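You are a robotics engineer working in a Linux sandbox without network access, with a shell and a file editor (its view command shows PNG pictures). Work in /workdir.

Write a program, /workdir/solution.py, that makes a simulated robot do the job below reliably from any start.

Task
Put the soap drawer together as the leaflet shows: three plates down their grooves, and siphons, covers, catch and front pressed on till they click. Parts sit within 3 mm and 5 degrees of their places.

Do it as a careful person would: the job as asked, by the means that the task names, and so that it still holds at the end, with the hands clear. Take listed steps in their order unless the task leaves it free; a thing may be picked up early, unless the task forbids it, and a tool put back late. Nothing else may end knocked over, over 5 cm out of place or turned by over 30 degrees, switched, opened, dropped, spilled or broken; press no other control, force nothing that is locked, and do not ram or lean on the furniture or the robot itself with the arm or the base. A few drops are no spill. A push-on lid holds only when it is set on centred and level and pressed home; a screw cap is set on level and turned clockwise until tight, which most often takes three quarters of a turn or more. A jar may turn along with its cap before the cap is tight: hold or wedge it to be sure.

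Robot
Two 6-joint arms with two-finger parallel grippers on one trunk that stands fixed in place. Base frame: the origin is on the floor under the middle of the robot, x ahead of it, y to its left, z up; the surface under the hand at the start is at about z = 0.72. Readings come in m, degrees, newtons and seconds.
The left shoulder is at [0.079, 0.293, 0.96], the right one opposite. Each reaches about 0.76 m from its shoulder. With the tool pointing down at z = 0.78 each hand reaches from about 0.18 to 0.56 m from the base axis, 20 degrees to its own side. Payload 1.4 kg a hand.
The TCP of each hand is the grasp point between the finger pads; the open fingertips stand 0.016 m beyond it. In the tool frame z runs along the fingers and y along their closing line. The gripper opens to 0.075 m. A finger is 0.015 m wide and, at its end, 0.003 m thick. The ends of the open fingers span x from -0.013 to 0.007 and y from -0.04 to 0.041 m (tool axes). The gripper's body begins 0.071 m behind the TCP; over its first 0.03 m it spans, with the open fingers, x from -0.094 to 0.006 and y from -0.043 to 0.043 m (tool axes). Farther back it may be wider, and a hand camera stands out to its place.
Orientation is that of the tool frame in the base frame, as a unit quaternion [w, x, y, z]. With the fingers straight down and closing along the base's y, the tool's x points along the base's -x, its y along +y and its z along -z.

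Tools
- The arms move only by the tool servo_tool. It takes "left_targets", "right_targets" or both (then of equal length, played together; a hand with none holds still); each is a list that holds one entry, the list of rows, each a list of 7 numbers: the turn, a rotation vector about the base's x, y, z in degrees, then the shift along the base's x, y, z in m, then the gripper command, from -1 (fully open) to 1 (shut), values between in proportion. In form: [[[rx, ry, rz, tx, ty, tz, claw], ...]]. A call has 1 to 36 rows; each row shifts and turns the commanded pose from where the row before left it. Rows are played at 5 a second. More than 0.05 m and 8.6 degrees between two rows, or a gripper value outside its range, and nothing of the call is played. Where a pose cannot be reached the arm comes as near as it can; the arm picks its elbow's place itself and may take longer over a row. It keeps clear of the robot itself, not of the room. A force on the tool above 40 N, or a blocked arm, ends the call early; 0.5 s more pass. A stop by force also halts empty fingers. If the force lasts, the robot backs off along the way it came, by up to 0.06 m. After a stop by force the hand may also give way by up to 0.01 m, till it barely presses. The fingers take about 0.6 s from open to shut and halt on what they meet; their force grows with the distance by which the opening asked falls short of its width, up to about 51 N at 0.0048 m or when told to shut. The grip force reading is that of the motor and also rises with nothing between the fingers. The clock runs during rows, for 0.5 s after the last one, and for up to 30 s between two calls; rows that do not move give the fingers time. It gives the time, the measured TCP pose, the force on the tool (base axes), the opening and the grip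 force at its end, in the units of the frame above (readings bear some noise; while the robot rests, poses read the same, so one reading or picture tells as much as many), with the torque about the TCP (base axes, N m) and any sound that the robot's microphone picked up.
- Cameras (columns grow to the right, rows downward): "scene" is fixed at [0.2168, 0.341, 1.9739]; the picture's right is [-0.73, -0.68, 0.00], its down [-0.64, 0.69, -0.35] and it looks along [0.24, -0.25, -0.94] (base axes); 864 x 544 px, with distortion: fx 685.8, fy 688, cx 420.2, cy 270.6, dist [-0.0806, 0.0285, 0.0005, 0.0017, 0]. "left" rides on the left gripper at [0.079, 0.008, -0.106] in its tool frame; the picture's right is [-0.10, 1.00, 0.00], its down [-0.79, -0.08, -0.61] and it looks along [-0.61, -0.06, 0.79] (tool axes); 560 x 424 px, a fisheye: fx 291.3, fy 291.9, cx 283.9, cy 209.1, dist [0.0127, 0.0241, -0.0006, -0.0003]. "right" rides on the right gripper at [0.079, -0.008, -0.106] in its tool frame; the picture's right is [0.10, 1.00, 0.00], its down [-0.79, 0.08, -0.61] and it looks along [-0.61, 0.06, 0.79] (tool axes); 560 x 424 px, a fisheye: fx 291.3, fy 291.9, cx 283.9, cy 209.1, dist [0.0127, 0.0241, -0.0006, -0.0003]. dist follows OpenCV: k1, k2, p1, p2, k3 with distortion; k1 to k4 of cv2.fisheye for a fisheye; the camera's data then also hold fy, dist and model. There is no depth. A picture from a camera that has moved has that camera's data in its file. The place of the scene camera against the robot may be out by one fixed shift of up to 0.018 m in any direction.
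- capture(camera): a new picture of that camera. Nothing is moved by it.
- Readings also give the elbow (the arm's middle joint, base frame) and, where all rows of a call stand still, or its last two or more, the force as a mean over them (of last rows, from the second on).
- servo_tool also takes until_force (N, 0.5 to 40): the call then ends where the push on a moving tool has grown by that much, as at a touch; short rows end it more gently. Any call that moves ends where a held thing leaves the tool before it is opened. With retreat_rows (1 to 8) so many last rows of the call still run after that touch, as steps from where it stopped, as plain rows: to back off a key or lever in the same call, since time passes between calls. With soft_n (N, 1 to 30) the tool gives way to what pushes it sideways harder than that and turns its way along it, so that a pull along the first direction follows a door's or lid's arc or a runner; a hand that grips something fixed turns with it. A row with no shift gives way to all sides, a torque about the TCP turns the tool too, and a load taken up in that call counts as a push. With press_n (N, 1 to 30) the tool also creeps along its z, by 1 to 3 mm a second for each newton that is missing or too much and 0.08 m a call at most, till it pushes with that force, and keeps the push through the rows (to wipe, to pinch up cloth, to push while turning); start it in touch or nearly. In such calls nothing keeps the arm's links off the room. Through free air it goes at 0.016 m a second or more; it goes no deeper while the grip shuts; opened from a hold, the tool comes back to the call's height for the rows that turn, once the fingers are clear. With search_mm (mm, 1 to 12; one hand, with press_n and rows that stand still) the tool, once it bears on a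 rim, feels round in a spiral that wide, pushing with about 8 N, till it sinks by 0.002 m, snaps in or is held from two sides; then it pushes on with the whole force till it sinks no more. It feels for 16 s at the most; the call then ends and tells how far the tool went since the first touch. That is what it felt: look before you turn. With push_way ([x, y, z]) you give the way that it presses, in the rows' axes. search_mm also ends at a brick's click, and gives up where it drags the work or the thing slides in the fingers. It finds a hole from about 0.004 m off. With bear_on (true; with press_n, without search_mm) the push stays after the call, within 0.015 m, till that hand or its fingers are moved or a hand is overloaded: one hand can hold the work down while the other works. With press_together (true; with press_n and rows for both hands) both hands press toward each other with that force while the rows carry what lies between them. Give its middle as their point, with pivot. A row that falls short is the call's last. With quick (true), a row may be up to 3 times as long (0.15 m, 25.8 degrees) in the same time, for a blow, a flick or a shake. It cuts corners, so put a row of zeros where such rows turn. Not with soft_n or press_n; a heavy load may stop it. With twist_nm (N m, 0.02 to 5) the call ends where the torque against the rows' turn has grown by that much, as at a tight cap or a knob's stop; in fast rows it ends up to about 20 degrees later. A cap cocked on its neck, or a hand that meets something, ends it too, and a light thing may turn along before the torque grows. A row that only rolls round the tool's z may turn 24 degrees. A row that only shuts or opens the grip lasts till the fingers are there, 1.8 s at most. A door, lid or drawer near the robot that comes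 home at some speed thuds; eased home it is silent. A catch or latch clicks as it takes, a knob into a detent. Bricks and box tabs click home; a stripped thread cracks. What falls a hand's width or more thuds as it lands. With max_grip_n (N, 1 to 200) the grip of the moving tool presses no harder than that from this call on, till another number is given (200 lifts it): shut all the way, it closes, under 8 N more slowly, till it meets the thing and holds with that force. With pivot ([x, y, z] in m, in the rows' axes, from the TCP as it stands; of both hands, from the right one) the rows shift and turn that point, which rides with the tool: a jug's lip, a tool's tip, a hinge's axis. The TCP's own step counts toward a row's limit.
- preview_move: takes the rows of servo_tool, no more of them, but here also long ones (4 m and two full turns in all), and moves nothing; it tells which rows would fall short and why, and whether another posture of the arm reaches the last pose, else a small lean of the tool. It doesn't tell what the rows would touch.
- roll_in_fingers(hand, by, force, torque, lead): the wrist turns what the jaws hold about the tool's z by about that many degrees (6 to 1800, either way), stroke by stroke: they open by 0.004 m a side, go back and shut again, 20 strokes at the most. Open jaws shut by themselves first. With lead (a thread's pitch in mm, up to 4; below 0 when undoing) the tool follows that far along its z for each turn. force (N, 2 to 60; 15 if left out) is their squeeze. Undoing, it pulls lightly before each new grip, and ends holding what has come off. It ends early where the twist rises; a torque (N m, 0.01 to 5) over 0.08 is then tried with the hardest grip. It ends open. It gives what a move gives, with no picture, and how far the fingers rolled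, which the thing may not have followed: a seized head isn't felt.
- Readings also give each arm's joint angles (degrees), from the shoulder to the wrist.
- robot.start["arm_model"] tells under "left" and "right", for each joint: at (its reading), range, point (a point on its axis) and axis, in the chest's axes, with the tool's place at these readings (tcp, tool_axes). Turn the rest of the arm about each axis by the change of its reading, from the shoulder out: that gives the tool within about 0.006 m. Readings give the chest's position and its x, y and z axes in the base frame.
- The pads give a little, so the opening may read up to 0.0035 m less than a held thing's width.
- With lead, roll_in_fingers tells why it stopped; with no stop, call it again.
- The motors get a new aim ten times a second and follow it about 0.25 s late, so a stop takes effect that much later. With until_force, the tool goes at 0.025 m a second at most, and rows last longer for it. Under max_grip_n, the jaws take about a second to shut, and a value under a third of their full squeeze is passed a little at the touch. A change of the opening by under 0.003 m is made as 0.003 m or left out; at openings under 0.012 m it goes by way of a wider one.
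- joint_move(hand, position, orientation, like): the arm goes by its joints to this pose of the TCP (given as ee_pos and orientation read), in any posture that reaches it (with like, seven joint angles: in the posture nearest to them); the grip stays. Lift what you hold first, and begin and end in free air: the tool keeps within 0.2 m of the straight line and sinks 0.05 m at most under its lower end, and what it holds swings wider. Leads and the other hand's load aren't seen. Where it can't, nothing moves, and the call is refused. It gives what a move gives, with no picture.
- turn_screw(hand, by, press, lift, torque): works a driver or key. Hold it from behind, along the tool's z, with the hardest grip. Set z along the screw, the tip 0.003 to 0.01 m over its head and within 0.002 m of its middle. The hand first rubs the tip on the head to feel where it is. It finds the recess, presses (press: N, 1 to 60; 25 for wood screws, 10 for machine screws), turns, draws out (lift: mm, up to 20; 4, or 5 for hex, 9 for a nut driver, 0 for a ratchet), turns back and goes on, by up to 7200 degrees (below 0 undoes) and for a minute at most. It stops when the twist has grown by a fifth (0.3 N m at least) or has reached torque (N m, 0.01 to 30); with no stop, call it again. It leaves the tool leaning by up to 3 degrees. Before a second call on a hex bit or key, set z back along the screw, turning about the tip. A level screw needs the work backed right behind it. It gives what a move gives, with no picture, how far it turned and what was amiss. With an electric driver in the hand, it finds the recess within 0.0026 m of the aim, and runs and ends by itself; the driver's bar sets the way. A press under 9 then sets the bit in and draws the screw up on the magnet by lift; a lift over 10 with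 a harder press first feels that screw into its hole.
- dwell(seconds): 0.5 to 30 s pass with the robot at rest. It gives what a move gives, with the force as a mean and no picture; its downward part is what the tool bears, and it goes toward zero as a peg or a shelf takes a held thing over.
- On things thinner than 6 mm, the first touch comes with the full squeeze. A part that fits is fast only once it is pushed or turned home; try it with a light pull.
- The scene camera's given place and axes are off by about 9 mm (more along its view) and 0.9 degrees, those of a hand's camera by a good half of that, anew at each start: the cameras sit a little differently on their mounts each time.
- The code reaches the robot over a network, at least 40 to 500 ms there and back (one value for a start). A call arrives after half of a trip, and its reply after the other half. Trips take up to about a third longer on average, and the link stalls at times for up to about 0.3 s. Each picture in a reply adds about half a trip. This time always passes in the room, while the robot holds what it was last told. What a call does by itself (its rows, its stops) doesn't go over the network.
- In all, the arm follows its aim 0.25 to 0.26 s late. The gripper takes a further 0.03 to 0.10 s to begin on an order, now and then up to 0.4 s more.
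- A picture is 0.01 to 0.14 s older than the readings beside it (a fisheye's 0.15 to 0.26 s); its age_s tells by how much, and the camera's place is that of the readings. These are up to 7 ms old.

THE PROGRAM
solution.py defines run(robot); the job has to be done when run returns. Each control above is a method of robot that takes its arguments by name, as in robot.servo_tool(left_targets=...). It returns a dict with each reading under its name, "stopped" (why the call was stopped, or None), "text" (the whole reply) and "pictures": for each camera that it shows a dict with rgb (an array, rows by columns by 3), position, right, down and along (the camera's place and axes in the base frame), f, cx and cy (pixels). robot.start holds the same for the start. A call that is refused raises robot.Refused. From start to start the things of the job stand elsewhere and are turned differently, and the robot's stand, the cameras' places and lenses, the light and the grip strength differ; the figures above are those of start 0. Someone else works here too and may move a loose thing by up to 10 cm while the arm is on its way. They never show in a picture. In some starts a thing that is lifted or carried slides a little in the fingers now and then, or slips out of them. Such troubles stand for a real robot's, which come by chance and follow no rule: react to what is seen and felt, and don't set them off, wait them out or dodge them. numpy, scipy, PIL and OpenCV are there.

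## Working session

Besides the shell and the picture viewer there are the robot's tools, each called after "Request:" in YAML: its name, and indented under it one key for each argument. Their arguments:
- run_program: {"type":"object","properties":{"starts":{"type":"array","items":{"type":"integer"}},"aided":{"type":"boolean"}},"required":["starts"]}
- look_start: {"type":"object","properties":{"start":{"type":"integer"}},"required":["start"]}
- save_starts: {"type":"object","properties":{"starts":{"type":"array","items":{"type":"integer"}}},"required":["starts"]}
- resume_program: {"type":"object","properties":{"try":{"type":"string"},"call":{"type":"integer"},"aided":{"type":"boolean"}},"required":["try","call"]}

Start 0 reads:
clock: 0.0
left_ee_pos: [0.3522, 0.1807, 0.956]
left_orientation: [0.002, 0.001, 1.0, 0.002]
left_contact_force: [-0.6, 0.3, 0.3]
left_moment: [0.01, 0.04, 0.01]
left_grip_width: 0.075
left_grasp_force: 0.1
left_joint angles: [19.7, 18.6, 0.0, 88.3, 73.0, 90.2, 19.6]
left_elbow: [0.1579, 0.2649, 1.21]
right_ee_pos: [0.3062, -0.1337, 0.956]
right_orientation: [0.001, -0.001, 1.0, 0.002]
right_contact_force: [0.0, -0.2, 0.2]
right_moment: [0.03, 0.03, 0.01]
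right_grip_width: 0.075
right_grasp_force: 0.1
right_joint angles: [29.8, 13.7, 0.0, 94.7, 71.5, 89.9, 29.7]
right_elbow: [0.1311, -0.2589, 1.2169]
chest position: [0.0001, -0.0001, 0.96]
chest axes: [[1.0, -0.0002, 0.0], [0.0002, 1.0, 0.0], [0.0, 0.0, 1.0]]
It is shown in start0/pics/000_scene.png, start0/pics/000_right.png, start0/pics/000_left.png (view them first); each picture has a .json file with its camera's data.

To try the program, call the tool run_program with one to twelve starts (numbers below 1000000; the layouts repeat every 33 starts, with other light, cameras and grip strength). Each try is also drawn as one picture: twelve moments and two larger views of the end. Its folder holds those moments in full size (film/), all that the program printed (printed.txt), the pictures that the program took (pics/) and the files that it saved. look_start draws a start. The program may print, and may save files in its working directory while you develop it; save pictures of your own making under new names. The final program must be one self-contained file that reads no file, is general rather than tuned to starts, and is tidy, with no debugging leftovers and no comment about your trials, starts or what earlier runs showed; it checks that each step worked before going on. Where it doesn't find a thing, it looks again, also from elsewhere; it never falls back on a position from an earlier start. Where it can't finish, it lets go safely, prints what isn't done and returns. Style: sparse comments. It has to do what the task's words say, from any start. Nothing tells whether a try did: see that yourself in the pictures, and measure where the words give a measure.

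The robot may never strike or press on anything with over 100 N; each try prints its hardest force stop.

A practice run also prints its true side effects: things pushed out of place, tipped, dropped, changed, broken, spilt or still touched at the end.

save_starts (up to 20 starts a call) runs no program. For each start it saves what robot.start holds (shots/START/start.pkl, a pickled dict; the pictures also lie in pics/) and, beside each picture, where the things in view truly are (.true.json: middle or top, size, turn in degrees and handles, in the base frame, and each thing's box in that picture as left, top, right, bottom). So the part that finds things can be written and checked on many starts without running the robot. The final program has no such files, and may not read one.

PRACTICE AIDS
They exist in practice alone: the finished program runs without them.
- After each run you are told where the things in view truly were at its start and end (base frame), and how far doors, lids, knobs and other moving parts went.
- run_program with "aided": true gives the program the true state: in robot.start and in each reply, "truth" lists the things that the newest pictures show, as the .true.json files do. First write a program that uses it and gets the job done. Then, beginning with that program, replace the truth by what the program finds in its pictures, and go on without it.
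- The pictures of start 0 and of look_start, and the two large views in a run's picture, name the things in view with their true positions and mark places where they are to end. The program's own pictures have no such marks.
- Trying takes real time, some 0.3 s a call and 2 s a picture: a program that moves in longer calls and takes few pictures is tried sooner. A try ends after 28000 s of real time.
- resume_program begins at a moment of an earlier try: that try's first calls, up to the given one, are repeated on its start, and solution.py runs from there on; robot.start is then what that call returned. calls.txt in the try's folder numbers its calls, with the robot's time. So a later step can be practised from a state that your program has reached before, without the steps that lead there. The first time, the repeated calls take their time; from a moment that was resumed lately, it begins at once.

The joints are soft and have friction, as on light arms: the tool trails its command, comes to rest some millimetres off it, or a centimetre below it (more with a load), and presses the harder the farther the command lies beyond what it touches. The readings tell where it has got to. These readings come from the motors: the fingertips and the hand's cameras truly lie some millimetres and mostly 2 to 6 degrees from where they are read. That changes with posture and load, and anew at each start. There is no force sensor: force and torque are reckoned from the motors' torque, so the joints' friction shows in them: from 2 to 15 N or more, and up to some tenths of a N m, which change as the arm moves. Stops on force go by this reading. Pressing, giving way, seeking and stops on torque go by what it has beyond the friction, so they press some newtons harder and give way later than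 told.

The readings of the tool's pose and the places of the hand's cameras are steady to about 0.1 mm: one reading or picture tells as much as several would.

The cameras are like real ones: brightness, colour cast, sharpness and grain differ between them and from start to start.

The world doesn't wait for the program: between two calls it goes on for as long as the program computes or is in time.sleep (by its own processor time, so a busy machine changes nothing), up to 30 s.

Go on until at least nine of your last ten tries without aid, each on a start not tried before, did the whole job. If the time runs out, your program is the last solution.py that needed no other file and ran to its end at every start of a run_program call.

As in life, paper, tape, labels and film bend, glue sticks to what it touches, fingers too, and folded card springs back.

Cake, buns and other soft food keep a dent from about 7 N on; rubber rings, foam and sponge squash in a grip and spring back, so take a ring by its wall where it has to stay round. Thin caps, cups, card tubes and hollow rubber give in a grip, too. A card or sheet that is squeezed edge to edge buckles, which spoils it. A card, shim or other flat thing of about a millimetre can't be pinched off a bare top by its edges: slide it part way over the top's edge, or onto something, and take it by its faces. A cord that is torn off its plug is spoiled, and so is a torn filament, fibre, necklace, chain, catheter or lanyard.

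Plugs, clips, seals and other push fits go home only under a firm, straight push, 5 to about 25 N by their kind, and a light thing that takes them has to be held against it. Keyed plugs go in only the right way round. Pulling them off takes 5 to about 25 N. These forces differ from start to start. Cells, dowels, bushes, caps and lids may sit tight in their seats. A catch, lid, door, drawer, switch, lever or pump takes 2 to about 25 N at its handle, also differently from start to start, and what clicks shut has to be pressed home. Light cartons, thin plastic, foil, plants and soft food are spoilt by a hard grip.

```bash
cd /workdir && ls -laR . | head -50 && cat start0/pics/*.json; nproc; free -g; python3 -c "import cv2, scipy, numpy; print(cv2.__version__, scipy.__version__, numpy.__version__)"
```

```text
.:
total 16
drwxr-xr-x  4 agent agent 4096 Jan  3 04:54 .
drwxr-xr-x 22 root  root  4096 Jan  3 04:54 ..
drwxr-xr-x  2 agent agent 4096 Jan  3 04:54 pics
drwxr-xr-x  3 agent agent 4096 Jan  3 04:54 start0

./pics:
total 8
drwxr-xr-x 2 agent agent 4096 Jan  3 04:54 .
drwxr-xr-x 4 agent agent 4096 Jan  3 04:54 ..

./start0:
total 12
drwxr-xr-x 3 agent agent 4096 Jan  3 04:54 .
drwxr-xr-x 4 agent agent 4096 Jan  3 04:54 ..
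drwxr-xr-x 2 agent agent 4096 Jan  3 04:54 pics

./start0/pics:
total 1480
drwxr-xr-x 2 agent agent   4096 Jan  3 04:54 .
drwxr-xr-x 3 agent agent   4096 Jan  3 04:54 ..
-rw-r--r-- 1 agent agent    269 Jan  1  1970 000_left.json
-rw-r--r-- 1 agent agent 356289 Jan  1  1970 000_left.png
-rw-r--r-- 1 agent agent    276 Jan  1  1970 000_right.json
-rw-r--r-- 1 agent agent 363276 Jan  1  1970 000_right.png
-rw-r--r-- 1 agent agent    273 Jan  1  1970 000_scene.json
-rw-r--r-- 1 agent agent 773504 Jan  1  1970 000_scene.png
{"position": [0.2709, 0.189, 1.0612], "right": [0.1, 0.995, 0.002], "down": [0.7852, -0.0801, 0.614], "along": [0.6111, -0.0598, -0.7893], "f": 291.3, "cx": 283.9, "cy": 209.1, "fy": 291.9, "dist": [0.0127, 0.0241, -0.0006, -0.0003], "model": "fisheye", "age_s": 0.217}{"position": [0.2269, -0.1422, 1.0625], "right": [-0.0986, 0.9951, 0.0027], "down": [0.7865, 0.0762, 0.6128], "along": [0.6097, 0.0626, -0.7902], "f": 291.3, "cx": 283.9, "cy": 209.1, "fy": 291.9, "dist": [0.0127, 0.0241, -0.0006, -0.0003], "model": "fisheye", "age_s": 0.224}{"position": [0.2168, 0.341, 1.9739], "right": [-0.7332, -0.68, 0.0], "down": [-0.638, 0.6878, -0.3462], "along": [0.2355, -0.2539, -0.9381], "f": 685.8, "cx": 420.2, "cy": 270.6, "fy": 688.0, "dist": [-0.0806, 0.0285, 0.0005, 0.0017, 0], "model": "radial", "age_s": 0.023}2
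               total        used        free      shared  buff/cache   available
Mem:               3           0           3           0           0           3
Swap:              0           0           0
4.12.0 1.16.1 2.3.5
```

View /workdir/start0/pics/000_scene.png

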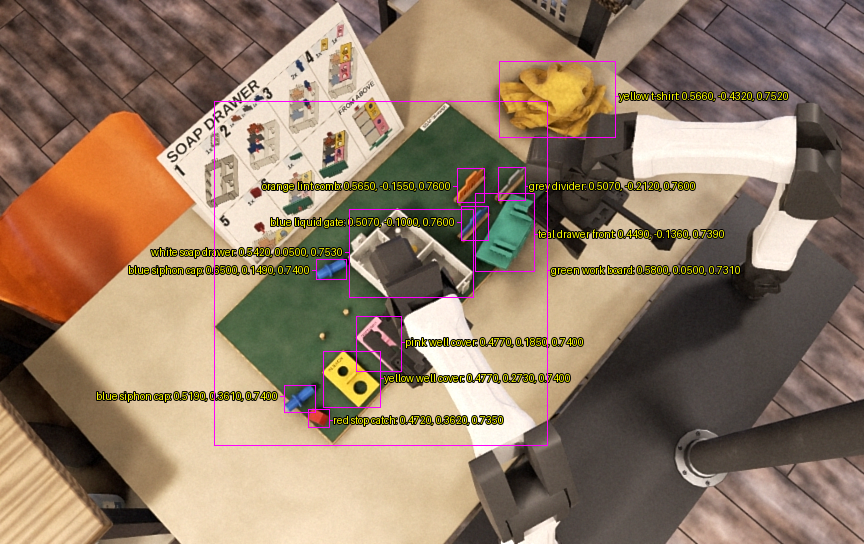

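View /workdir/start0/pics/000_right.png

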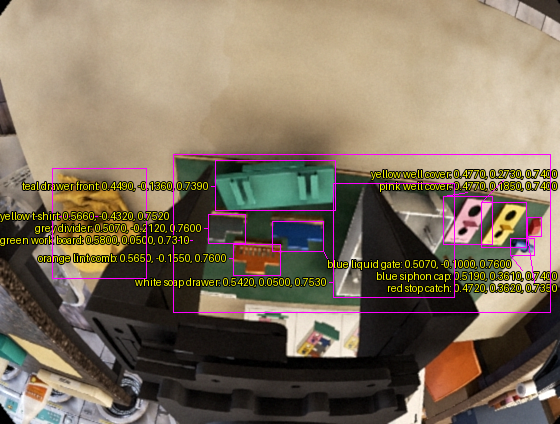

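View /workdir/start0/pics/000_left.png

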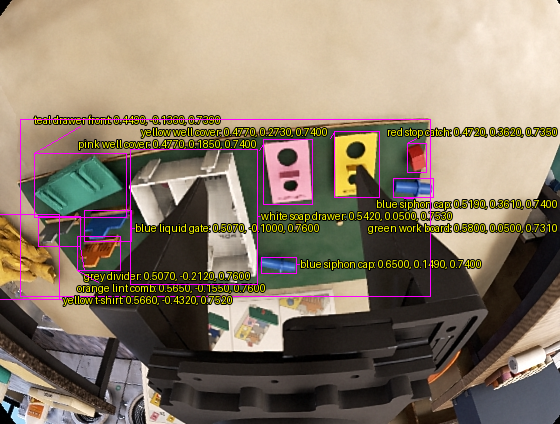

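Request:
save_starts:
  starts: [0,1,2,3,4,5,6,7,8,9,10,11,12,13,14,15,16,17,18,19]

```text
shots/0: start.pkl, pics/000_scene.true.json, pics/000_right.true.json, pics/000_left.true.json
shots/1: start.pkl, pics/000_scene.true.json, pics/000_right.true.json, pics/000_left.true.json
shots/2: start.pkl, pics/000_scene.true.json, pics/000_right.true.json, pics/000_left.true.json
shots/3: start.pkl, pics/000_scene.true.json, pics/000_right.true.json, pics/000_left.true.json
shots/4: start.pkl, pics/000_scene.true.json, pics/000_right.true.json, pics/000_left.true.json
shots/5: start.pkl, pics/000_scene.true.json, pics/000_right.true.json, pics/000_left.true.json
shots/6: start.pkl, pics/000_scene.true.json, pics/000_right.true.json, pics/000_left.true.json
shots/7: start.pkl, pics/000_scene.true.json, pics/000_right.true.json, pics/000_left.true.json
shots/8: start.pkl, pics/000_scene.true.json, pics/000_right.true.json, pics/000_left.true.json
shots/9: start.pkl, pics/000_scene.true.json, pics/000_right.true.json, pics/000_left.true.json
shots/10: start.pkl, pics/000_scene.true.json, pics/000_right.true.json, pics/000_left.true.json
shots/11: start.pkl, pics/000_scene.true.json, pics/000_right.true.json, pics/000_left.true.json
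shots/12: start.pkl, pics/000_scene.true.json, pics/000_right.true.json, pics/000_left.true.json
shots/13: start.pkl, pics/000_scene.true.json, pics/000_right.true.json, pics/000_left.true.json
shots/14: start.pkl, pics/000_scene.true.json, pics/000_right.true.json, pics/000_left.true.json
shots/15: start.pkl, pics/000_scene.true.json, pics/000_right.true.json, pics/000_left.true.json
shots/16: start.pkl, pics/000_scene.true.json, pics/000_right.true.json, pics/000_left.true.json
shots/17: start.pkl, pics/000_scene.true.json, pics/000_right.true.json, pics/000_left.true.json
shots/18: start.pkl, pics/000_scene.true.json, pics/000_right.true.json, pics/000_left.true.json
shots/19: start.pkl, pics/000_scene.true.json, pics/000_right.true.json, pics/000_left.true.json
```

```bash
cd /workdir && ls shots/0 shots/0/pics && cat shots/0/pics/000_scene.true.json && python3 -c "
import pickle
d=pickle.load(open('shots/0/start.pkl','rb'))
for k,v in d.items():
    if k=='pictures':
        for c,p in v.items(): print(c,{a:(b if a!='rgb' else b.shape) for a,b in p.items()})
    else: print(k,v)
"
```

```text
shots/0:
pics
start.pkl

shots/0/pics:
000_left.json
000_left.png
000_left.true.json
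000_right.json
000_right.png
000_right.true.json
000_scene.json
000_scene.png
000_scene.true.json
{"time_s": 0.0, "things": [{"name": "blue liquid gate", "centre": [0.507, -0.1, 0.76], "size": [0.07, 0.005, 0.064], "yaw": -90.0, "tilt": 2, "foot_top_z": [0.728, 0.792], "box": [461, 206, 488, 240]}, {"name": "grey divider", "centre": [0.507, -0.212, 0.76], "size": [0.07, 0.005, 0.064], "yaw": -90.0, "tilt": 2, "foot_top_z": [0.728, 0.792], "box": [498, 167, 525, 200]}, {"name": "orange lint comb", "centre": [0.565, -0.155, 0.76], "size": [0.07, 0.005, 0.064], "yaw": -90.0, "tilt": 0, "foot_top_z": [0.728, 0.792], "box": [457, 168, 484, 202]}, {"name": "blue siphon cap", "centre": [0.65, 0.149, 0.74], "size": [0.026, 0.026, 0.057], "yaw": -106.0, "tilt": 82, "foot_top_z": [0.724, 0.757], "box": [316, 259, 346, 279]}, {"name": "pink well cover", "centre": [0.477, 0.185, 0.74], "size": [0.055, 0.092, 0.025], "yaw": -90.0, "tilt": 0, "foot_top_z": [0.728, 0.753], "box": [356, 316, 401, 371]}, {"name": "blue siphon cap", "centre": [0.519, 0.361, 0.74], "size": [0.026, 0.026, 0.057], "yaw": -96.0, "tilt": 82, "foot_top_z": [0.724, 0.757], "box": [284, 385, 315, 412]}, {"name": "yellow well cover", "centre": [0.477, 0.273, 0.74], "size": [0.055, 0.092, 0.025], "yaw": -90.0, "tilt": 0, "foot_top_z": [0.728, 0.753], "box": [323, 351, 380, 407]}, {"name": "red stop catch", "centre": [0.472, 0.362, 0.735], "size": [0.019, 0.015, 0.031], "yaw": -72.0, "tilt": 90, "foot_top_z": [0.728, 0.743], "box": [308, 409, 329, 427]}, {"name": "teal drawer front", "centre": [0.449, -0.136, 0.739], "size": [0.152, 0.029, 0.068], "yaw": 103.0, "tilt": 105, "foot_top_z": [0.716, 0.762], "box": [475, 193, 534, 271]}, {"name": "white soap drawer", "centre": [0.542, 0.05, 0.753], "size": [0.132, 0.217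, 0.05], "yaw": -90.0, "tilt": 0, "foot_top_z": [0.728, 0.778], "box": [349, 209, 473, 297]}, {"name": "green work board", "centre": [0.58, 0.05, 0.731], "size": [0.66, 0.32, 0.022], "yaw": -90.0, "tilt": 0, "foot_top_z": [0.72, 0.742], "box": [214, 101, 547, 445]}, {"name": "yellow t-shirt", "centre": [0.566, -0.432, 0.752], "corners": [[0.683, -0.385, 0.728], [0.6, -0.333, 0.722], [0.466, -0.503, 0.724], [0.515, -0.533, 0.724]], "top_z": 0.831, "own_corners": [[0.57, -0.511, 0.721], [0.562, -0.439, 0.721], [0.664, -0.383, 0.721], [0.489, -0.487, 0.721]], "lies_open": 0.2, "neck": [0.588, -0.348, 0.725], "box": [499, 61, 615, 137]}]}stopped None
text clock: 0.0
left_ee_pos: [0.3522, 0.1807, 0.956]
left_orientation: [0.002, 0.001, 1.0, 0.002]
left_contact_force: [-0.6, 0.3, 0.3]
left_moment: [0.01, 0.04, 0.01]
left_grip_width: 0.075
left_grasp_force: 0.1
left_joint angles: [19.7, 18.6, 0.0, 88.3, 73.0, 90.2, 19.6]
left_elbow: [0.1579, 0.2649, 1.21]
right_ee_pos: [0.3062, -0.1337, 0.956]
right_orientation: [0.001, -0.001, 1.0, 0.002]
right_contact_force: [0.0, -0.2, 0.2]
right_moment: [0.03, 0.03, 0.01]
right_grip_width: 0.075
right_grasp_force: 0.1
right_joint angles: [29.8, 13.7, 0.0, 94.7, 71.5, 89.9, 29.7]
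right_elbow: [0.1311, -0.2589, 1.2169]
chest position: [0.0001, -0.0001, 0.96]
chest axes: [[1.0, -0.0002, 0.0], [0.0002, 1.0, 0.0], [0.0, 0.0, 1.0]]
clock 0.0
left_ee_pos [0.3522, 0.1807, 0.956]
left_orientation [0.002, 0.001, 1.0, 0.002]
left_contact_force [-0.6, 0.3, 0.3]
left_moment [0.01, 0.04, 0.01]
left_grip_width 0.075
left_grasp_force 0.1
left_joint angles [19.7, 18.6, 0.0, 88.3, 73.0, 90.2, 19.6]
left_elbow [0.1579, 0.2649, 1.21]
right_ee_pos [0.3062, -0.1337, 0.956]
right_orientation [0.001, -0.001, 1.0, 0.002]
right_contact_force [0.0, -0.2, 0.2]
right_moment [0.03, 0.03, 0.01]
right_grip_width 0.075
right_grasp_force 0.1
right_joint angles [29.8, 13.7, 0.0, 94.7, 71.5, 89.9, 29.7]
right_elbow [0.1311, -0.2589, 1.2169]
chest position [0.0001, -0.0001, 0.96]
chest axes [[1.0, -0.0002, 0.0], [0.0002, 1.0, 0.0], [0.0, 0.0, 1.0]]
scene {'position': array([0.2168, 0.341 , 1.9739]), 'right': array([-0.7332, -0.68  ,  0.    ]), 'down': array([-0.638 ,  0.6878, -0.3462]), 'along': array([ 0.2355, -0.2539, -0.9381]), 'f': 685.8, 'cx': 420.2, 'cy': 270.6, 'fy': 688.0, 'dist': array([-0.0806,  0.0285,  0.0005,  0.0017,  0.    ]), 'model': 'radial', 'age_s': 0.023, 'rgb': (544, 864, 3)}
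right {'position': array([ 0.2269, -0.1422,  1.0625]), 'right': array([-0.0986,  0.9951,  0.0027]), 'down': array([0.7865, 0.0762, 0.6128]), 'along': array([ 0.6097,  0.0626, -0.7902]), 'f': 291.3, 'cx': 283.9, 'cy': 209.1, 'fy': 291.9, 'dist': array([ 0.0127,  0.0241, -0.0006, -0.0003]), 'model': 'fisheye', 'age_s': 0.224, 'rgb': (424, 560, 3)}
left {'position': array([0.2709, 0.189 , 1.0612]), 'right': array([0.1  , 0.995, 0.002]), 'down': array([ 0.7852, -0.0801,  0.614 ]), 'along': array([ 0.6111, -0.0598, -0.7893]), 'f': 291.3, 'cx': 283.9, 'cy': 209.1, 'fy': 291.9, 'dist': array([ 0.0127,  0.0241, -0.0006, -0.0003]), 'model': 'fisheye', 'age_s': 0.217, 'rgb': (424, 560, 3)}
arm_model {'left': {'at': [19.66, 18.64, 0.0, 88.26, 73.01, 90.2, 19.55], 'range': [[-148.0, 173.0], [-88.0, 118.0], [0.0, 0.0], [2.0, 175.0], [-88.0, 88.0], [2.0, 178.0], [-118.0, 118.0]], 'point': [[0.06, 0.3, -0.0409], [0.0788, 0.2932, 0.0], [0.0788, 0.2932, 0.0], [0.1583, 0.2649, 0.2502], [0.3954, 0.1801, 0.2364], [0.4328, 0.1668, 0.1624], [0.3957, 0.1802, 0.1271]], 'axis': [[0.0, 0.0, -1.0], [0.3365, 0.9417, 0.0], [0.0, 0.0, 0.0], [0.3365, 0.9417, 0.0], [0.3365, 0.9417, 0.0], [0.9417, -0.3365, 0.0017], [-0.0028, -0.0027, 1.0]], 'slides': [False, False, False, False, False, False, False], 'tcp': [0.352, 0.1806, -0.004], 'tool_axes': [[-1.0, 0.0019, -0.0028], [0.0019, 1.0, 0.0027], [0.0028, 0.0027, -1.0]]}, 'right': {'at': [29.76, 13.67, 0.0, 94.67, 71.52, 89.85, 29.66], 'range': [[-148.0, 173.0], [-88.0, 118.0], [0.0, 0.0], [2.0, 175.0], [-88.0, 88.0], [2.0, 178.0], [-118.0, 118.0]], 'point': [[0.06, -0.3, -0.0409], [0.0774, -0.2901, 0.0], [0.0774, -0.2901, 0.0], [0.1315, -0.2591, 0.2565], [0.3498, -0.1343, 0.2364], [0.3843, -0.1146, 0.1625], [0.35, -0.1341, 0.1271]], 'axis': [[0.0, 0.0, 1.0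], [-0.4963, 0.8681, 0.0], [0.0, 0.0, 0.0], [-0.4963, 0.8681, 0.0], [-0.4963, 0.8681, 0.0], [-0.8681, -0.4963, -0.0026], [0.001, 0.0036, -1.0]], 'slides': [False, False, False, False, False, False, False], 'tcp': [0.3061, -0.1337, -0.0039], 'tool_axes': [[-1.0, -0.0018, -0.001], [-0.0018, 1.0, 0.0036], [0.001, 0.0036, -1.0]]}}
```

Request:
save_starts:
  starts: [20,21,22,23,24,25,26,27,28,29,30,31,32]

```text
shots/20: start.pkl, pics/000_scene.true.json, pics/000_right.true.json, pics/000_left.true.json
shots/21: start.pkl, pics/000_scene.true.json, pics/000_right.true.json, pics/000_left.true.json
shots/22: start.pkl, pics/000_scene.true.json, pics/000_right.true.json, pics/000_left.true.json
shots/23: start.pkl, pics/000_scene.true.json, pics/000_right.true.json, pics/000_left.true.json
shots/24: start.pkl, pics/000_scene.true.json, pics/000_right.true.json, pics/000_left.true.json
shots/25: start.pkl, pics/000_scene.true.json, pics/000_right.true.json, pics/000_left.true.json
shots/26: start.pkl, pics/000_scene.true.json, pics/000_right.true.json, pics/000_left.true.json
shots/27: start.pkl, pics/000_scene.true.json, pics/000_right.true.json, pics/000_left.true.json
shots/28: start.pkl, pics/000_scene.true.json, pics/000_right.true.json, pics/000_left.true.json
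shots/29: start.pkl, pics/000_scene.true.json, pics/000_right.true.json, pics/000_left.true.json
shots/30: start.pkl, pics/000_scene.true.json, pics/000_right.true.json, pics/000_left.true.json
shots/31: start.pkl, pics/000_scene.true.json, pics/000_right.true.json, pics/000_left.true.json
shots/32: start.pkl, pics/000_scene.true.json, pics/000_right.true.json, pics/000_left.true.json
```

```bash
cd /workdir && mkdir -p tmp && python3 -c "
import json,pickle
for s in range(33):
    d=json.load(open(f'shots/{s}/pics/000_scene.true.json'))
    st=pickle.load(open(f'shots/{s}/start.pkl','rb'))
    print('---',s, st['left_ee_pos'], st['right_ee_pos'], st['chest position'], st['pictures']['scene']['position'], st['pictures']['scene']['rgb'].shape, st['pictures']['left']['rgb'].shape, st['pictures']['left']['f'],st['pictures']['left']['model'])
    print('; '.join(f\"{t['name'][:14]} {t['centre']} {t.get('yaw')} {t.get('tilt')}\" for t in d['things'] if s<8 or t['name'] in ('white soap drawer','green work board')))
"
python3 -c "
import cv2
im=cv2.imread('/workdir/shots/0/pics/000_scene.png')
c=im[0:280,140:420]
cv2.imwrite('/workdir/tmp/a.png',cv2.resize(c,None,fx=4,fy=4,interpolation=cv2.INTER_CUBIC))
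"
```

```text
--- 0 [0.3522, 0.1807, 0.956] [0.3062, -0.1337, 0.956] [0.0001, -0.0001, 0.96] [0.2168 0.341  1.9739] (544, 864, 3) (424, 560, 3) 291.3 fisheye
blue liquid ga [0.507, -0.1, 0.76] -90.0 2; grey divider [0.507, -0.212, 0.76] -90.0 2; orange lint co [0.565, -0.155, 0.76] -90.0 0; blue siphon ca [0.65, 0.149, 0.74] -106.0 82; pink well cove [0.477, 0.185, 0.74] -90.0 0; blue siphon ca [0.519, 0.361, 0.74] -96.0 82; yellow well co [0.477, 0.273, 0.74] -90.0 0; red stop catch [0.472, 0.362, 0.735] -72.0 90; teal drawer fr [0.449, -0.136, 0.739] 103.0 105; white soap dra [0.542, 0.05, 0.753] -90.0 0; green work boa [0.58, 0.05, 0.731] -90.0 0; yellow t-shirt [0.566, -0.432, 0.752] None None
--- 1 [0.2846, 0.4268, 0.9938] [0.3289, -0.2182, 0.956] [-0.0001, 0.0, 0.9597] [0.3466 0.1194 1.764 ] (544, 864, 3) (424, 560, 3) 291.3 fisheye
blue liquid ga [0.507, -0.2, 0.76] -90.0 2; grey divider [0.507, -0.312, 0.76] -90.0 2; orange lint co [0.565, -0.255, 0.76] -90.0 0; blue siphon ca [0.64, 0.092, 0.74] -45.0 82; pink well cove [0.477, 0.085, 0.74] -90.0 0; blue siphon ca [0.552, 0.328, 0.732] -116.0 83; yellow well co [0.477, 0.173, 0.74] -90.0 0; red stop catch [0.46, 0.252, 0.735] 148.0 90; teal drawer fr [0.444, -0.255, 0.762] -90.0 0; white soap dra [0.541, -0.05, 0.753] -90.0 0; green work boa [0.58, -0.05, 0.731] -90.0 0; yellow t-shirt [0.566, -0.532, 0.752] None None
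--- 2 [0.3476, 0.187, 0.956] [0.3578, -0.1675, 0.9561] [0.0, 0.0, 0.9598] [0.2838 0.2911 1.6484] (544, 864, 3) (424, 560, 3) 291.3 fisheye
blue liquid ga [0.507, -0.1, 0.76] -90.0 2; grey divider [0.507, -0.212, 0.76] -90.0 2; orange lint co [0.565, -0.155, 0.76] -90.0 0; blue siphon ca [0.669, 0.208, 0.74] -16.0 82; pink well cove [0.477, 0.185, 0.74] -90.0 0; blue siphon ca [0.365, 0.324, 0.734] 154.0 102; yellow well co [0.477, 0.273, 0.74] -90.0 0; red stop catch [0.47, 0.342, 0.743] -90.0 0; teal drawer fr [0.444, -0.155, 0.762] -90.0 0; white soap dra [0.542, 0.05, 0.753] -90.0 0; green work boa [0.58, 0.05, 0.731] -90.0 0; yellow t-shirt [0.566, -0.432, 0.752] None None
--- 3 [0.2562, 0.4694, 0.9962] [0.2668, -0.4574, 1.0057] [0.0002, -0.0, 0.96] [ 0.2479 -0.0886  1.8228] (544, 864, 3) (424, 560, 3) 291.3 fisheye
blue liquid ga [0.507, -0.1, 0.76] -90.0 2; grey divider [0.507, -0.212, 0.76] -90.0 2; orange lint co [0.565, -0.155, 0.76] -90.0 0; blue siphon ca [0.57, 0.19, 0.756] -90.0 0; pink well cove [0.477, 0.185, 0.74] -90.0 0; blue siphon ca [0.393, 0.23, 0.734] -127.0 102; yellow well co [0.477, 0.273, 0.74] -90.0 0; red stop catch [0.47, 0.342, 0.743] -90.0 0; teal drawer fr [0.444, -0.155, 0.762] -90.0 0; yellow t-shirt [0.566, -0.432, 0.752] None None
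--- 4 [0.3599, 0.1641, 0.9561] [0.2496, -0.4754, 0.9787] [0.0001, -0.0001, 0.9601] [ 0.1504 -0.5571  1.5925] (544, 864, 3) (424, 560, 3) 291.3 fisheye
blue liquid ga [0.507, -0.15, 0.76] -90.0 2; grey divider [0.507, -0.262, 0.76] -90.0 2; orange lint co [0.565, -0.205, 0.76] -90.0 0; blue siphon ca [0.632, -0.126, 0.74] -115.0 82; pink well cove [0.477, 0.135, 0.74] -90.0 0; blue siphon ca [0.5, 0.342, 0.734] 152.0 79; yellow well co [0.477, 0.223, 0.74] -90.0 0; red stop catch [0.453, 0.304, 0.735] -114.0 90; teal drawer fr [0.444, -0.205, 0.762] -90.0 0; white soap dra [0.541, 0.0, 0.753] -90.0 0; green work boa [0.58, 0.0, 0.731] -90.0 0; yellow t-shirt [0.566, -0.482, 0.752] None None
--- 5 [0.3477, 0.1858, 0.9561] [0.2661, -0.4559, 0.9547] [-0.0, -0.0001, 0.9599] [0.347  0.27   1.7243] (544, 864, 3) (424, 560, 3) 291.3 fisheye
blue liquid ga [0.507, -0.1, 0.76] -90.0 2; grey divider [0.507, -0.212, 0.76] -90.0 2; orange lint co [0.565, -0.155, 0.76] -90.0 0; blue siphon ca [0.65, 0.215, 0.74] -79.0 82; pink well cove [0.477, 0.185, 0.74] -90.0 0; blue siphon ca [0.368, 0.286, 0.734] 78.0 102; yellow well co [0.477, 0.273, 0.74] -90.0 0; red stop catch [0.47, 0.342, 0.743] -90.0 0; teal drawer fr [0.444, -0.155, 0.762] -90.0 0; white soap dra [0.542, 0.05, 0.753] -90.0 0; green work boa [0.58, 0.05, 0.731] -90.0 0; yellow t-shirt [0.566, -0.432, 0.752] None None
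--- 6 [0.2563, 0.4696, 1.0107] [0.2654, -0.4565, 0.9553] [0.0002, -0.0002, 0.9599] [0.1968 0.1422 1.7977] (544, 864, 3) (424, 560, 3) 291.3 fisheye
blue liquid ga [0.507, -0.1, 0.76] -90.0 2; grey divider [0.507, -0.212, 0.76] -90.0 2; orange lint co [0.565, -0.155, 0.76] -90.0 0; blue siphon ca [0.632, 0.253, 0.74] -115.0 82; pink well cove [0.477, 0.185, 0.74] -90.0 0; blue siphon ca [0.531, 0.453, 0.732] -94.0 82; yellow well co [0.477, 0.273, 0.74] -90.0 0; red stop catch [0.47, 0.342, 0.743] -90.0 0; teal drawer fr [0.444, -0.155, 0.762] -90.0 0; yellow t-shirt [0.566, -0.432, 0.752] None None
--- 7 [0.3785, 0.2136, 0.9564] [0.2801, -0.4346, 1.0021] [0.0, 0.0, 0.9599] [ 0.0853 -0.4565  1.602 ] (544, 864, 3) (424, 560, 3) 291.3 fisheye
blue liquid ga [0.507, -0.05, 0.76] -90.0 2; grey divider [0.507, -0.162, 0.76] -90.0 2; orange lint co [0.565, -0.105, 0.76] -90.0 0; blue siphon ca [0.633, 0.203, 0.74] 134.0 82; pink well cove [0.477, 0.235, 0.74] -90.0 0; blue siphon ca [0.435, 0.472, 0.734] -145.0 102; yellow well co [0.477, 0.323, 0.74] -90.0 0; red stop catch [0.47, 0.392, 0.743] -90.0 0; teal drawer fr [0.444, -0.105, 0.762] -90.0 0; white soap dra [0.542, 0.1, 0.753] -90.0 0; green work boa [0.58, 0.1, 0.731] -90.0 0; yellow t-shirt [0.566, -0.382, 0.752] None None
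--- 8 [0.3427, 0.1944, 0.9565] [0.334, -0.5159, 0.9555] [-0.0, -0.0, 0.96] [0.2931 0.1779 1.8035] (544, 864, 3) (424, 560, 3) 291.3 fisheye
white soap dra [0.541, 0.05, 0.753] -90.0 0; green work boa [0.58, 0.05, 0.731] -90.0 0
--- 9 [0.2825, 0.4292, 0.9546] [0.2351, -0.4931, 0.9808] [-0.0, 0.0002, 0.96] [0.1865 0.1438 1.8045] (544, 864, 3) (424, 560, 3) 291.3 fisheye

--- 10 [0.3205, 0.5307, 0.9569] [0.3574, -0.1661, 0.9566] [0.0001, -0.0002, 0.9598] [-0.0306 -0.5497  1.7426] (544, 864, 3) (424, 560, 3) 291.3 fisheye
white soap dra [0.542, 0.05, 0.753] -90.0 0; green work boa [0.58, 0.05, 0.731] -90.0 0
--- 11 [0.3222, 0.2278, 0.9981] [0.3149, -0.1138, 0.9561] [0.0001, 0.0, 0.9601] [0.3533 0.1905 1.6982] (544, 864, 3) (424, 560, 3) 291.3 fisheye
white soap dra [0.542, 0.1, 0.753] -90.0 0; green work boa [0.58, 0.1, 0.731] -90.0 0
--- 12 [0.3026, 0.1423, 1.0166] [0.358, -0.1657, 0.9561] [0.0001, 0.0, 0.96] [0.3684 0.1152 1.7033] (544, 864, 3) (424, 560, 3) 291.3 fisheye
white soap dra [0.542, 0.05, 0.753] -90.0 0; green work boa [0.58, 0.05, 0.731] -90.0 0
--- 13 [0.2835, 0.4311, 0.9555] [0.2355, -0.4936, 1.0116] [-0.0, -0.0002, 0.9602] [ 0.1964 -0.0293  1.8308] (544, 864, 3) (424, 560, 3) 291.3 fisheye

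--- 14 [0.2559, 0.4704, 1.0032] [0.2666, -0.456, 0.9557] [-0.0002, 0.0001, 0.9602] [ 0.2035 -0.0803  1.8103] (544, 864, 3) (424, 560, 3) 291.3 fisheye

--- 15 [0.2558, 0.473, 0.9561] [0.3352, -0.5145, 0.9555] [-0.0001, 0.0002, 0.96] [ 0.1328 -0.0108  1.8132] (544, 864, 3) (424, 560, 3) 291.3 fisheye

--- 16 [0.3777, 0.1946, 0.9561] [0.2799, -0.4334, 0.9825] [0.0, -0.0001, 0.9601] [0.2953 0.3021 1.753 ] (544, 864, 3) (424, 560, 3) 291.3 fisheye
white soap dra [0.542, 0.1, 0.753] -90.0 0; green work boa [0.58, 0.1, 0.731] -90.0 0
--- 17 [0.2381, 0.4866, 1.0054] [0.2812, -0.4359, 0.954] [-0.0001, 0.0002, 0.96] [ 0.2889 -0.0396  1.8466] (544, 864, 3) (424, 560, 3) 291.3 fisheye

--- 18 [0.3419, 0.1968, 0.9559] [0.2653, -0.4555, 0.956] [0.0, 0.0001, 0.9598] [ 0.2695 -0.4964  1.6678] (544, 864, 3) (424, 560, 3) 291.3 fisheye
white soap dra [0.541, 0.05, 0.753] -90.0 0; green work boa [0.58, 0.05, 0.731] -90.0 0
--- 19 [0.3545, 0.1769, 0.9559] [0.2673, -0.4575, 1.0036] [0.0, 0.0001, 0.9601] [0.3133 0.2476 1.7956] (544, 864, 3) (424, 560, 3) 291.3 fisheye
white soap dra [0.542, 0.05, 0.753] -90.0 0; green work boa [0.58, 0.05, 0.731] -90.0 0
--- 20 [0.2559, 0.4689, 1.006] [0.2646, -0.4546, 1.0123] [-0.0, 0.0001, 0.9601] [0.2929 0.0493 1.8438] (544, 864, 3) (424, 560, 3) 291.3 fisheye

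--- 21 [0.3591, 0.1646, 0.9562] [0.2646, -0.4538, 1.0204] [0.0, 0.0, 0.9601] [0.3228 0.1906 1.8021] (544, 864, 3) (424, 560, 3) 291.3 fisheye
white soap dra [0.542, 0.05, 0.753] -90.0 0; green work boa [0.58, 0.05, 0.731] -90.0 0
--- 22 [0.3193, 0.532, 0.956] [0.2666, -0.4572, 0.9564] [-0.0, -0.0, 0.9599] [0.2568 0.315  1.8178] (544, 864, 3) (424, 560, 3) 291.3 fisheye

--- 23 [0.2704, 0.4483, 0.9533] [0.2492, -0.4753, 0.9817] [0.0, 0.0001, 0.9602] [ 0.2919 -0.0867  1.8334] (544, 864, 3) (424, 560, 3) 291.3 fisheye

--- 24 [0.2824, 0.4285, 0.9548] [0.3146, -0.2383, 1.0218] [-0.0, -0.0, 0.9602] [0.2982 0.2142 1.7574] (544, 864, 3) (424, 560, 3) 291.3 fisheye
white soap dra [0.591, -0.05, 0.753] -90.0 0
--- 25 [0.3199, 0.2306, 0.9561] [0.2817, -0.4362, 0.9546] [0.0001, -0.0, 0.96] [ 0.3136 -0.1943  1.7744] (544, 864, 3) (424, 560, 3) 291.3 fisheye
white soap dra [0.542, 0.1, 0.753] -90.0 0; green work boa [0.58, 0.1, 0.731] -90.0 0
--- 26 [0.2388, 0.4878, 1.0242] [0.2792, -0.4336, 0.9568] [-0.0001, 0.0, 0.96] [ 1.5000e-03 -1.3900e-02  2.1266e+00] (544, 864, 3) (424, 560, 3) 291.3 fisheye

--- 27 [0.3199, 0.5329, 0.9556] [0.305, -0.1357, 0.9919] [0.0001, 0.0, 0.96] [0.2779 0.3137 1.7114] (544, 864, 3) (424, 560, 3) 291.3 fisheye
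white soap dra [0.542, 0.05, 0.753] -90.0 0; green work boa [0.58, 0.05, 0.731] -90.0 0
--- 28 [0.2377, 0.4857, 0.9909] [0.3132, -0.114, 0.9563] [-0.0002, 0.0, 0.9601] [0.2456 0.2908 1.7127] (544, 864, 3) (424, 560, 3) 291.3 fisheye
white soap dra [0.542, 0.1, 0.753] -90.0 0; green work boa [0.58, 0.1, 0.731] -90.0 0
--- 29 [0.2956, 0.5594, 0.9564] [0.2786, -0.4336, 0.9874] [-0.0001, -0.0, 0.96] [ 0.1316 -0.0951  1.7911] (544, 864, 3) (424, 560, 3) 291.3 fisheye

--- 30 [0.3195, 0.5317, 0.9564] [0.3337, -0.515, 0.9568] [0.0, -0.0001, 0.9601] [0.2038 0.1288 1.8395] (544, 864, 3) (424, 560, 3) 291.3 fisheye

--- 31 [0.2671, 0.0564, 0.9884] [0.2865, -0.5665, 0.9568] [-0.0001, 0.0, 0.9601] [0.1865 0.0868 2.1305] (544, 864, 3) (424, 560, 3) 291.3 fisheye
white soap dra [0.541, -0.05, 0.753] -90.0 0; green work boa [0.58, -0.05, 0.731] -90.0 0
--- 32 [0.3397, 0.2025, 0.9559] [0.2565, -0.0936, 1.0141] [-0.0, -0.0002, 0.9599] [0.3658 0.3538 1.6732] (544, 864, 3) (424, 560, 3) 291.3 fisheye
white soap dra [0.542, 0.1, 0.753] -90.0 0; green work boa [0.58, 0.1, 0.731] -90.0 0
```

View /workdir/tmp/a.png

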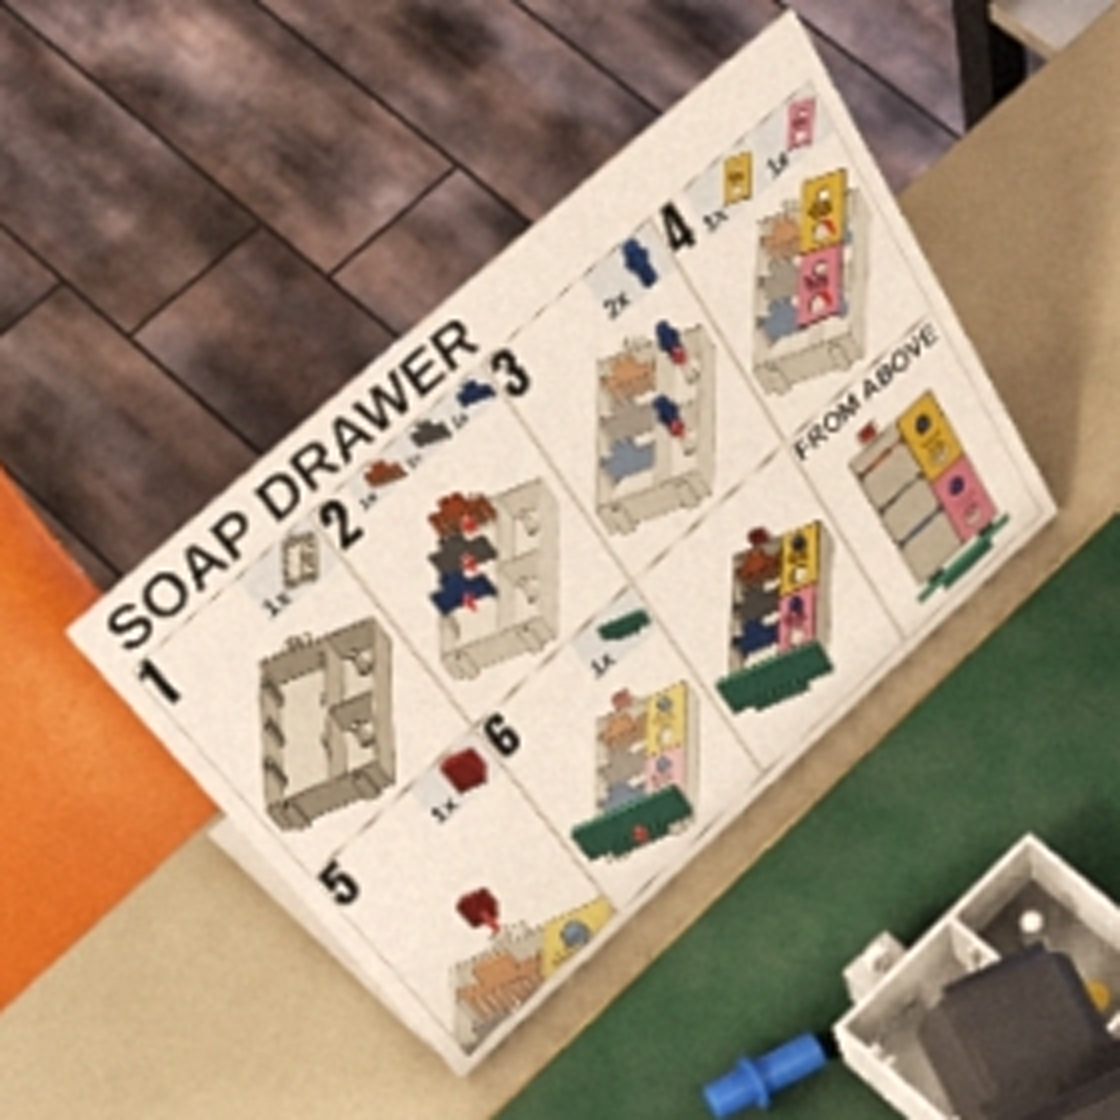

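```bash
cd /workdir && python3 -c "
import json,pickle
for s in range(33):
    T={}
    for c in ('scene','left','right'):
        d=json.load(open(f'shots/{s}/pics/000_{c}.true.json'))
        for t in d['things']:
            T[(t['name'],tuple(t['centre']))]=t
    g=[t for t in T.values() if t['name']=='pink well cover'][0]
    ox,oy=g['centre'][0]-0.477+0.58,g['centre'][1]-0.185+0.05
    out=[]
    for t in T.values():
        n=t['name']
        if any(k in n for k in ('siphon','catch','front')):
            out.append(f\"{n.split()[1][:4]} ({t['centre'][0]-ox:.3f},{t['centre'][1]-oy:.3f},{t['centre'][2]}) {t['yaw']:.0f}/{t['tilt']}\")
    print(s,f'B({ox:.2f},{oy:.2f})',' | '.join(out), [t['name'] for t in T.values() if not any(k in t['name'] for k in ('siphon','catch','front','gate','divider','comb','cover','drawer','board','t-shirt'))])
"
python3 -c "
import cv2,numpy as np
ims=[cv2.imread(f'/workdir/shots/{s}/pics/000_scene.png') for s in (1,2,3,4)]
cv2.imwrite('/workdir/tmp/a.png',np.vstack([np.hstack(ims[:2]),np.hstack(ims[2:])]))
"
```

```text
0 B(0.58,0.05) siph (0.070,0.099,0.74) -106/82 | siph (-0.061,0.311,0.74) -96/82 | stop (-0.108,0.312,0.735) -72/90 | draw (-0.131,-0.186,0.739) 103/105 []
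1 B(0.58,-0.05) siph (0.060,0.142,0.74) -45/82 | siph (-0.028,0.378,0.732) -116/83 | stop (-0.120,0.302,0.735) 148/90 | draw (-0.136,-0.205,0.762) -90/0 []
2 B(0.58,0.05) siph (0.089,0.158,0.74) -16/82 | siph (-0.215,0.274,0.734) 154/102 | stop (-0.110,0.292,0.743) -90/0 | draw (-0.136,-0.205,0.762) -90/0 []
3 B(0.58,0.05) siph (-0.010,0.140,0.756) -90/0 | siph (-0.187,0.180,0.734) -127/102 | stop (-0.110,0.292,0.743) -90/0 | draw (-0.136,-0.205,0.762) -90/0 []
4 B(0.58,0.00) siph (0.052,-0.126,0.74) -115/82 | siph (-0.080,0.342,0.734) 152/79 | stop (-0.127,0.304,0.735) -114/90 | draw (-0.136,-0.205,0.762) -90/0 []
5 B(0.58,0.05) siph (0.070,0.165,0.74) -79/82 | siph (-0.212,0.236,0.734) 78/102 | stop (-0.110,0.292,0.743) -90/0 | draw (-0.136,-0.205,0.762) -90/0 []
6 B(0.58,0.05) siph (0.052,0.203,0.74) -115/82 | siph (-0.049,0.403,0.732) -94/82 | stop (-0.110,0.292,0.743) -90/0 | draw (-0.136,-0.205,0.762) -90/0 []
7 B(0.58,0.10) siph (0.053,0.103,0.74) 134/82 | siph (-0.145,0.372,0.734) -145/102 | stop (-0.110,0.292,0.743) -90/0 | draw (-0.136,-0.205,0.762) -90/0 []
8 B(0.58,0.05) siph (0.058,0.201,0.74) 123/82 | siph (-0.147,0.367,0.732) 17/83 | stop (-0.100,0.296,0.735) -135/90 | draw (-0.136,-0.205,0.762) -90/0 []
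9 B(0.63,-0.05) siph (0.060,-0.136,0.74) 150/82 | siph (-0.184,0.301,0.732) 150/82 | stop (-0.113,0.310,0.735) 101/90 | draw (-0.136,-0.205,0.762) -90/0 []
10 B(0.58,0.05) siph (0.048,0.212,0.74) 83/82 | siph (-0.196,0.314,0.734) 46/102 | stop (-0.110,0.292,0.743) -90/0 | draw (-0.160,-0.222,0.737) -99/115 []
11 B(0.58,0.10) siph (0.039,-0.152,0.74) 170/82 | siph (-0.062,0.361,0.734) 175/102 | stop (-0.095,0.309,0.735) 76/90 | draw (-0.117,-0.176,0.739) 91/105 []
12 B(0.58,0.05) siph (0.080,-0.120,0.74) -164/82 | siph (-0.047,0.359,0.732) 110/83 | stop (-0.129,0.307,0.735) -148/90 | draw (-0.157,-0.194,0.739) -123/105 []
13 B(0.63,-0.05) siph (0.075,0.129,0.74) -165/82 | siph (-0.116,0.370,0.732) 130/82 | stop (-0.110,0.292,0.743) -90/0 | draw (-0.136,-0.205,0.762) -90/0 []
14 B(0.58,0.05) siph (0.066,0.153,0.74) -180/82 | siph (-0.121,0.361,0.734) 61/102 | stop (-0.113,0.280,0.735) 22/90 | draw (-0.153,-0.202,0.739) -49/105 []
15 B(0.58,0.05) siph (0.043,0.154,0.74) 123/82 | siph (0.017,0.310,0.74) 177/82 | stop (-0.128,0.301,0.735) -157/90 | draw (-0.148,-0.191,0.739) -77/107 []
16 B(0.58,0.10) siph (0.065,0.166,0.74) -27/82 | siph (-0.197,0.307,0.734) 75/102 | stop (-0.110,0.292,0.743) -90/0 | draw (-0.136,-0.205,0.762) -90/0 []
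17 B(0.58,0.10) siph (-0.010,0.140,0.756) -90/0 | siph (-0.226,0.266,0.732) 16/83 | stop (-0.110,0.292,0.743) -90/0 | draw (-0.136,-0.205,0.762) -90/0 []
18 B(0.58,0.05) siph (0.056,0.189,0.74) -103/82 | siph (-0.078,0.370,0.734) -107/102 | stop (-0.110,0.292,0.743) -90/0 | draw (-0.136,-0.205,0.762) -90/0 []
19 B(0.58,0.05) siph (0.061,-0.147,0.74) -150/82 | siph (-0.089,0.364,0.734) 109/102 | stop (-0.110,0.292,0.743) -90/0 | draw (-0.136,-0.205,0.762) -90/0 []
20 B(0.58,0.05) siph (-0.010,0.140,0.756) -90/0 | siph (-0.115,0.351,0.733) 132/97 | stop (-0.110,0.292,0.743) -90/0 | draw (-0.136,-0.205,0.762) -90/0 []
21 B(0.58,0.05) siph (0.079,0.218,0.74) 139/82 | siph (-0.195,0.330,0.734) -24/102 | stop (-0.110,0.292,0.743) -90/0 | draw (-0.136,-0.205,0.762) -90/0 []
22 B(0.58,0.05) siph (0.044,0.214,0.74) -166/82 | siph (-0.074,0.320,0.739) 136/73 | stop (-0.122,0.308,0.735) 75/90 | draw (-0.136,-0.205,0.762) -90/0 []
23 B(0.58,0.00) siph (0.051,0.192,0.74) 80/82 | siph (-0.186,0.342,0.734) 6/102 | stop (-0.092,0.298,0.735) -123/90 | draw (-0.136,-0.205,0.762) -90/0 []
24 B(0.63,-0.05) siph (0.058,0.210,0.74) 62/82 | siph (-0.192,0.375,0.732) -37/83 | stop (-0.110,0.292,0.743) -90/0 | draw (-0.139,-0.220,0.742) 65/90 []
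25 B(0.58,0.10) siph (0.037,0.101,0.74) 30/82 | siph (-0.225,0.208,0.734) 164/102 | stop (-0.110,0.292,0.743) -90/0 | draw (-0.136,-0.205,0.762) -90/0 []
26 B(0.58,0.10) siph (0.045,0.132,0.74) -78/82 | siph (-0.203,0.229,0.734) 52/102 | stop (-0.110,0.292,0.743) -90/0 | draw (-0.149,-0.207,0.739) -118/105 []
27 B(0.58,0.05) siph (0.066,0.110,0.74) -166/82 | siph (-0.197,0.311,0.734) -113/102 | stop (-0.110,0.292,0.743) -90/0 | draw (-0.136,-0.205,0.762) -90/0 []
28 B(0.58,0.10) siph (0.080,0.112,0.74) 176/82 | siph (-0.030,0.342,0.734) 59/102 | stop (-0.110,0.292,0.743) -90/0 | draw (-0.136,-0.205,0.762) -90/0 []
29 B(0.58,0.10) siph (0.081,0.200,0.74) -4/82 | siph (-0.024,0.253,0.74) -97/82 | stop (-0.127,0.297,0.735) 120/90 | draw (-0.136,-0.205,0.762) -90/0 []
30 B(0.58,0.05) siph (0.066,0.161,0.74) -42/82 | siph (-0.079,0.370,0.734) 106/102 | stop (-0.117,0.281,0.735) -121/90 | draw (-0.136,-0.205,0.762) -90/0 []
31 B(0.58,-0.05) siph (0.062,-0.133,0.74) -79/82 | siph (-0.132,0.358,0.733) 19/88 | stop (-0.110,0.292,0.743) -90/0 | draw (-0.137,-0.207,0.739) 73/105 []
32 B(0.58,0.10) siph (0.074,0.118,0.74) -20/82 | siph (-0.158,0.344,0.734) 143/102 | stop (-0.110,0.292,0.743) -90/0 | draw (-0.136,-0.205,0.762) -90/0 []
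```

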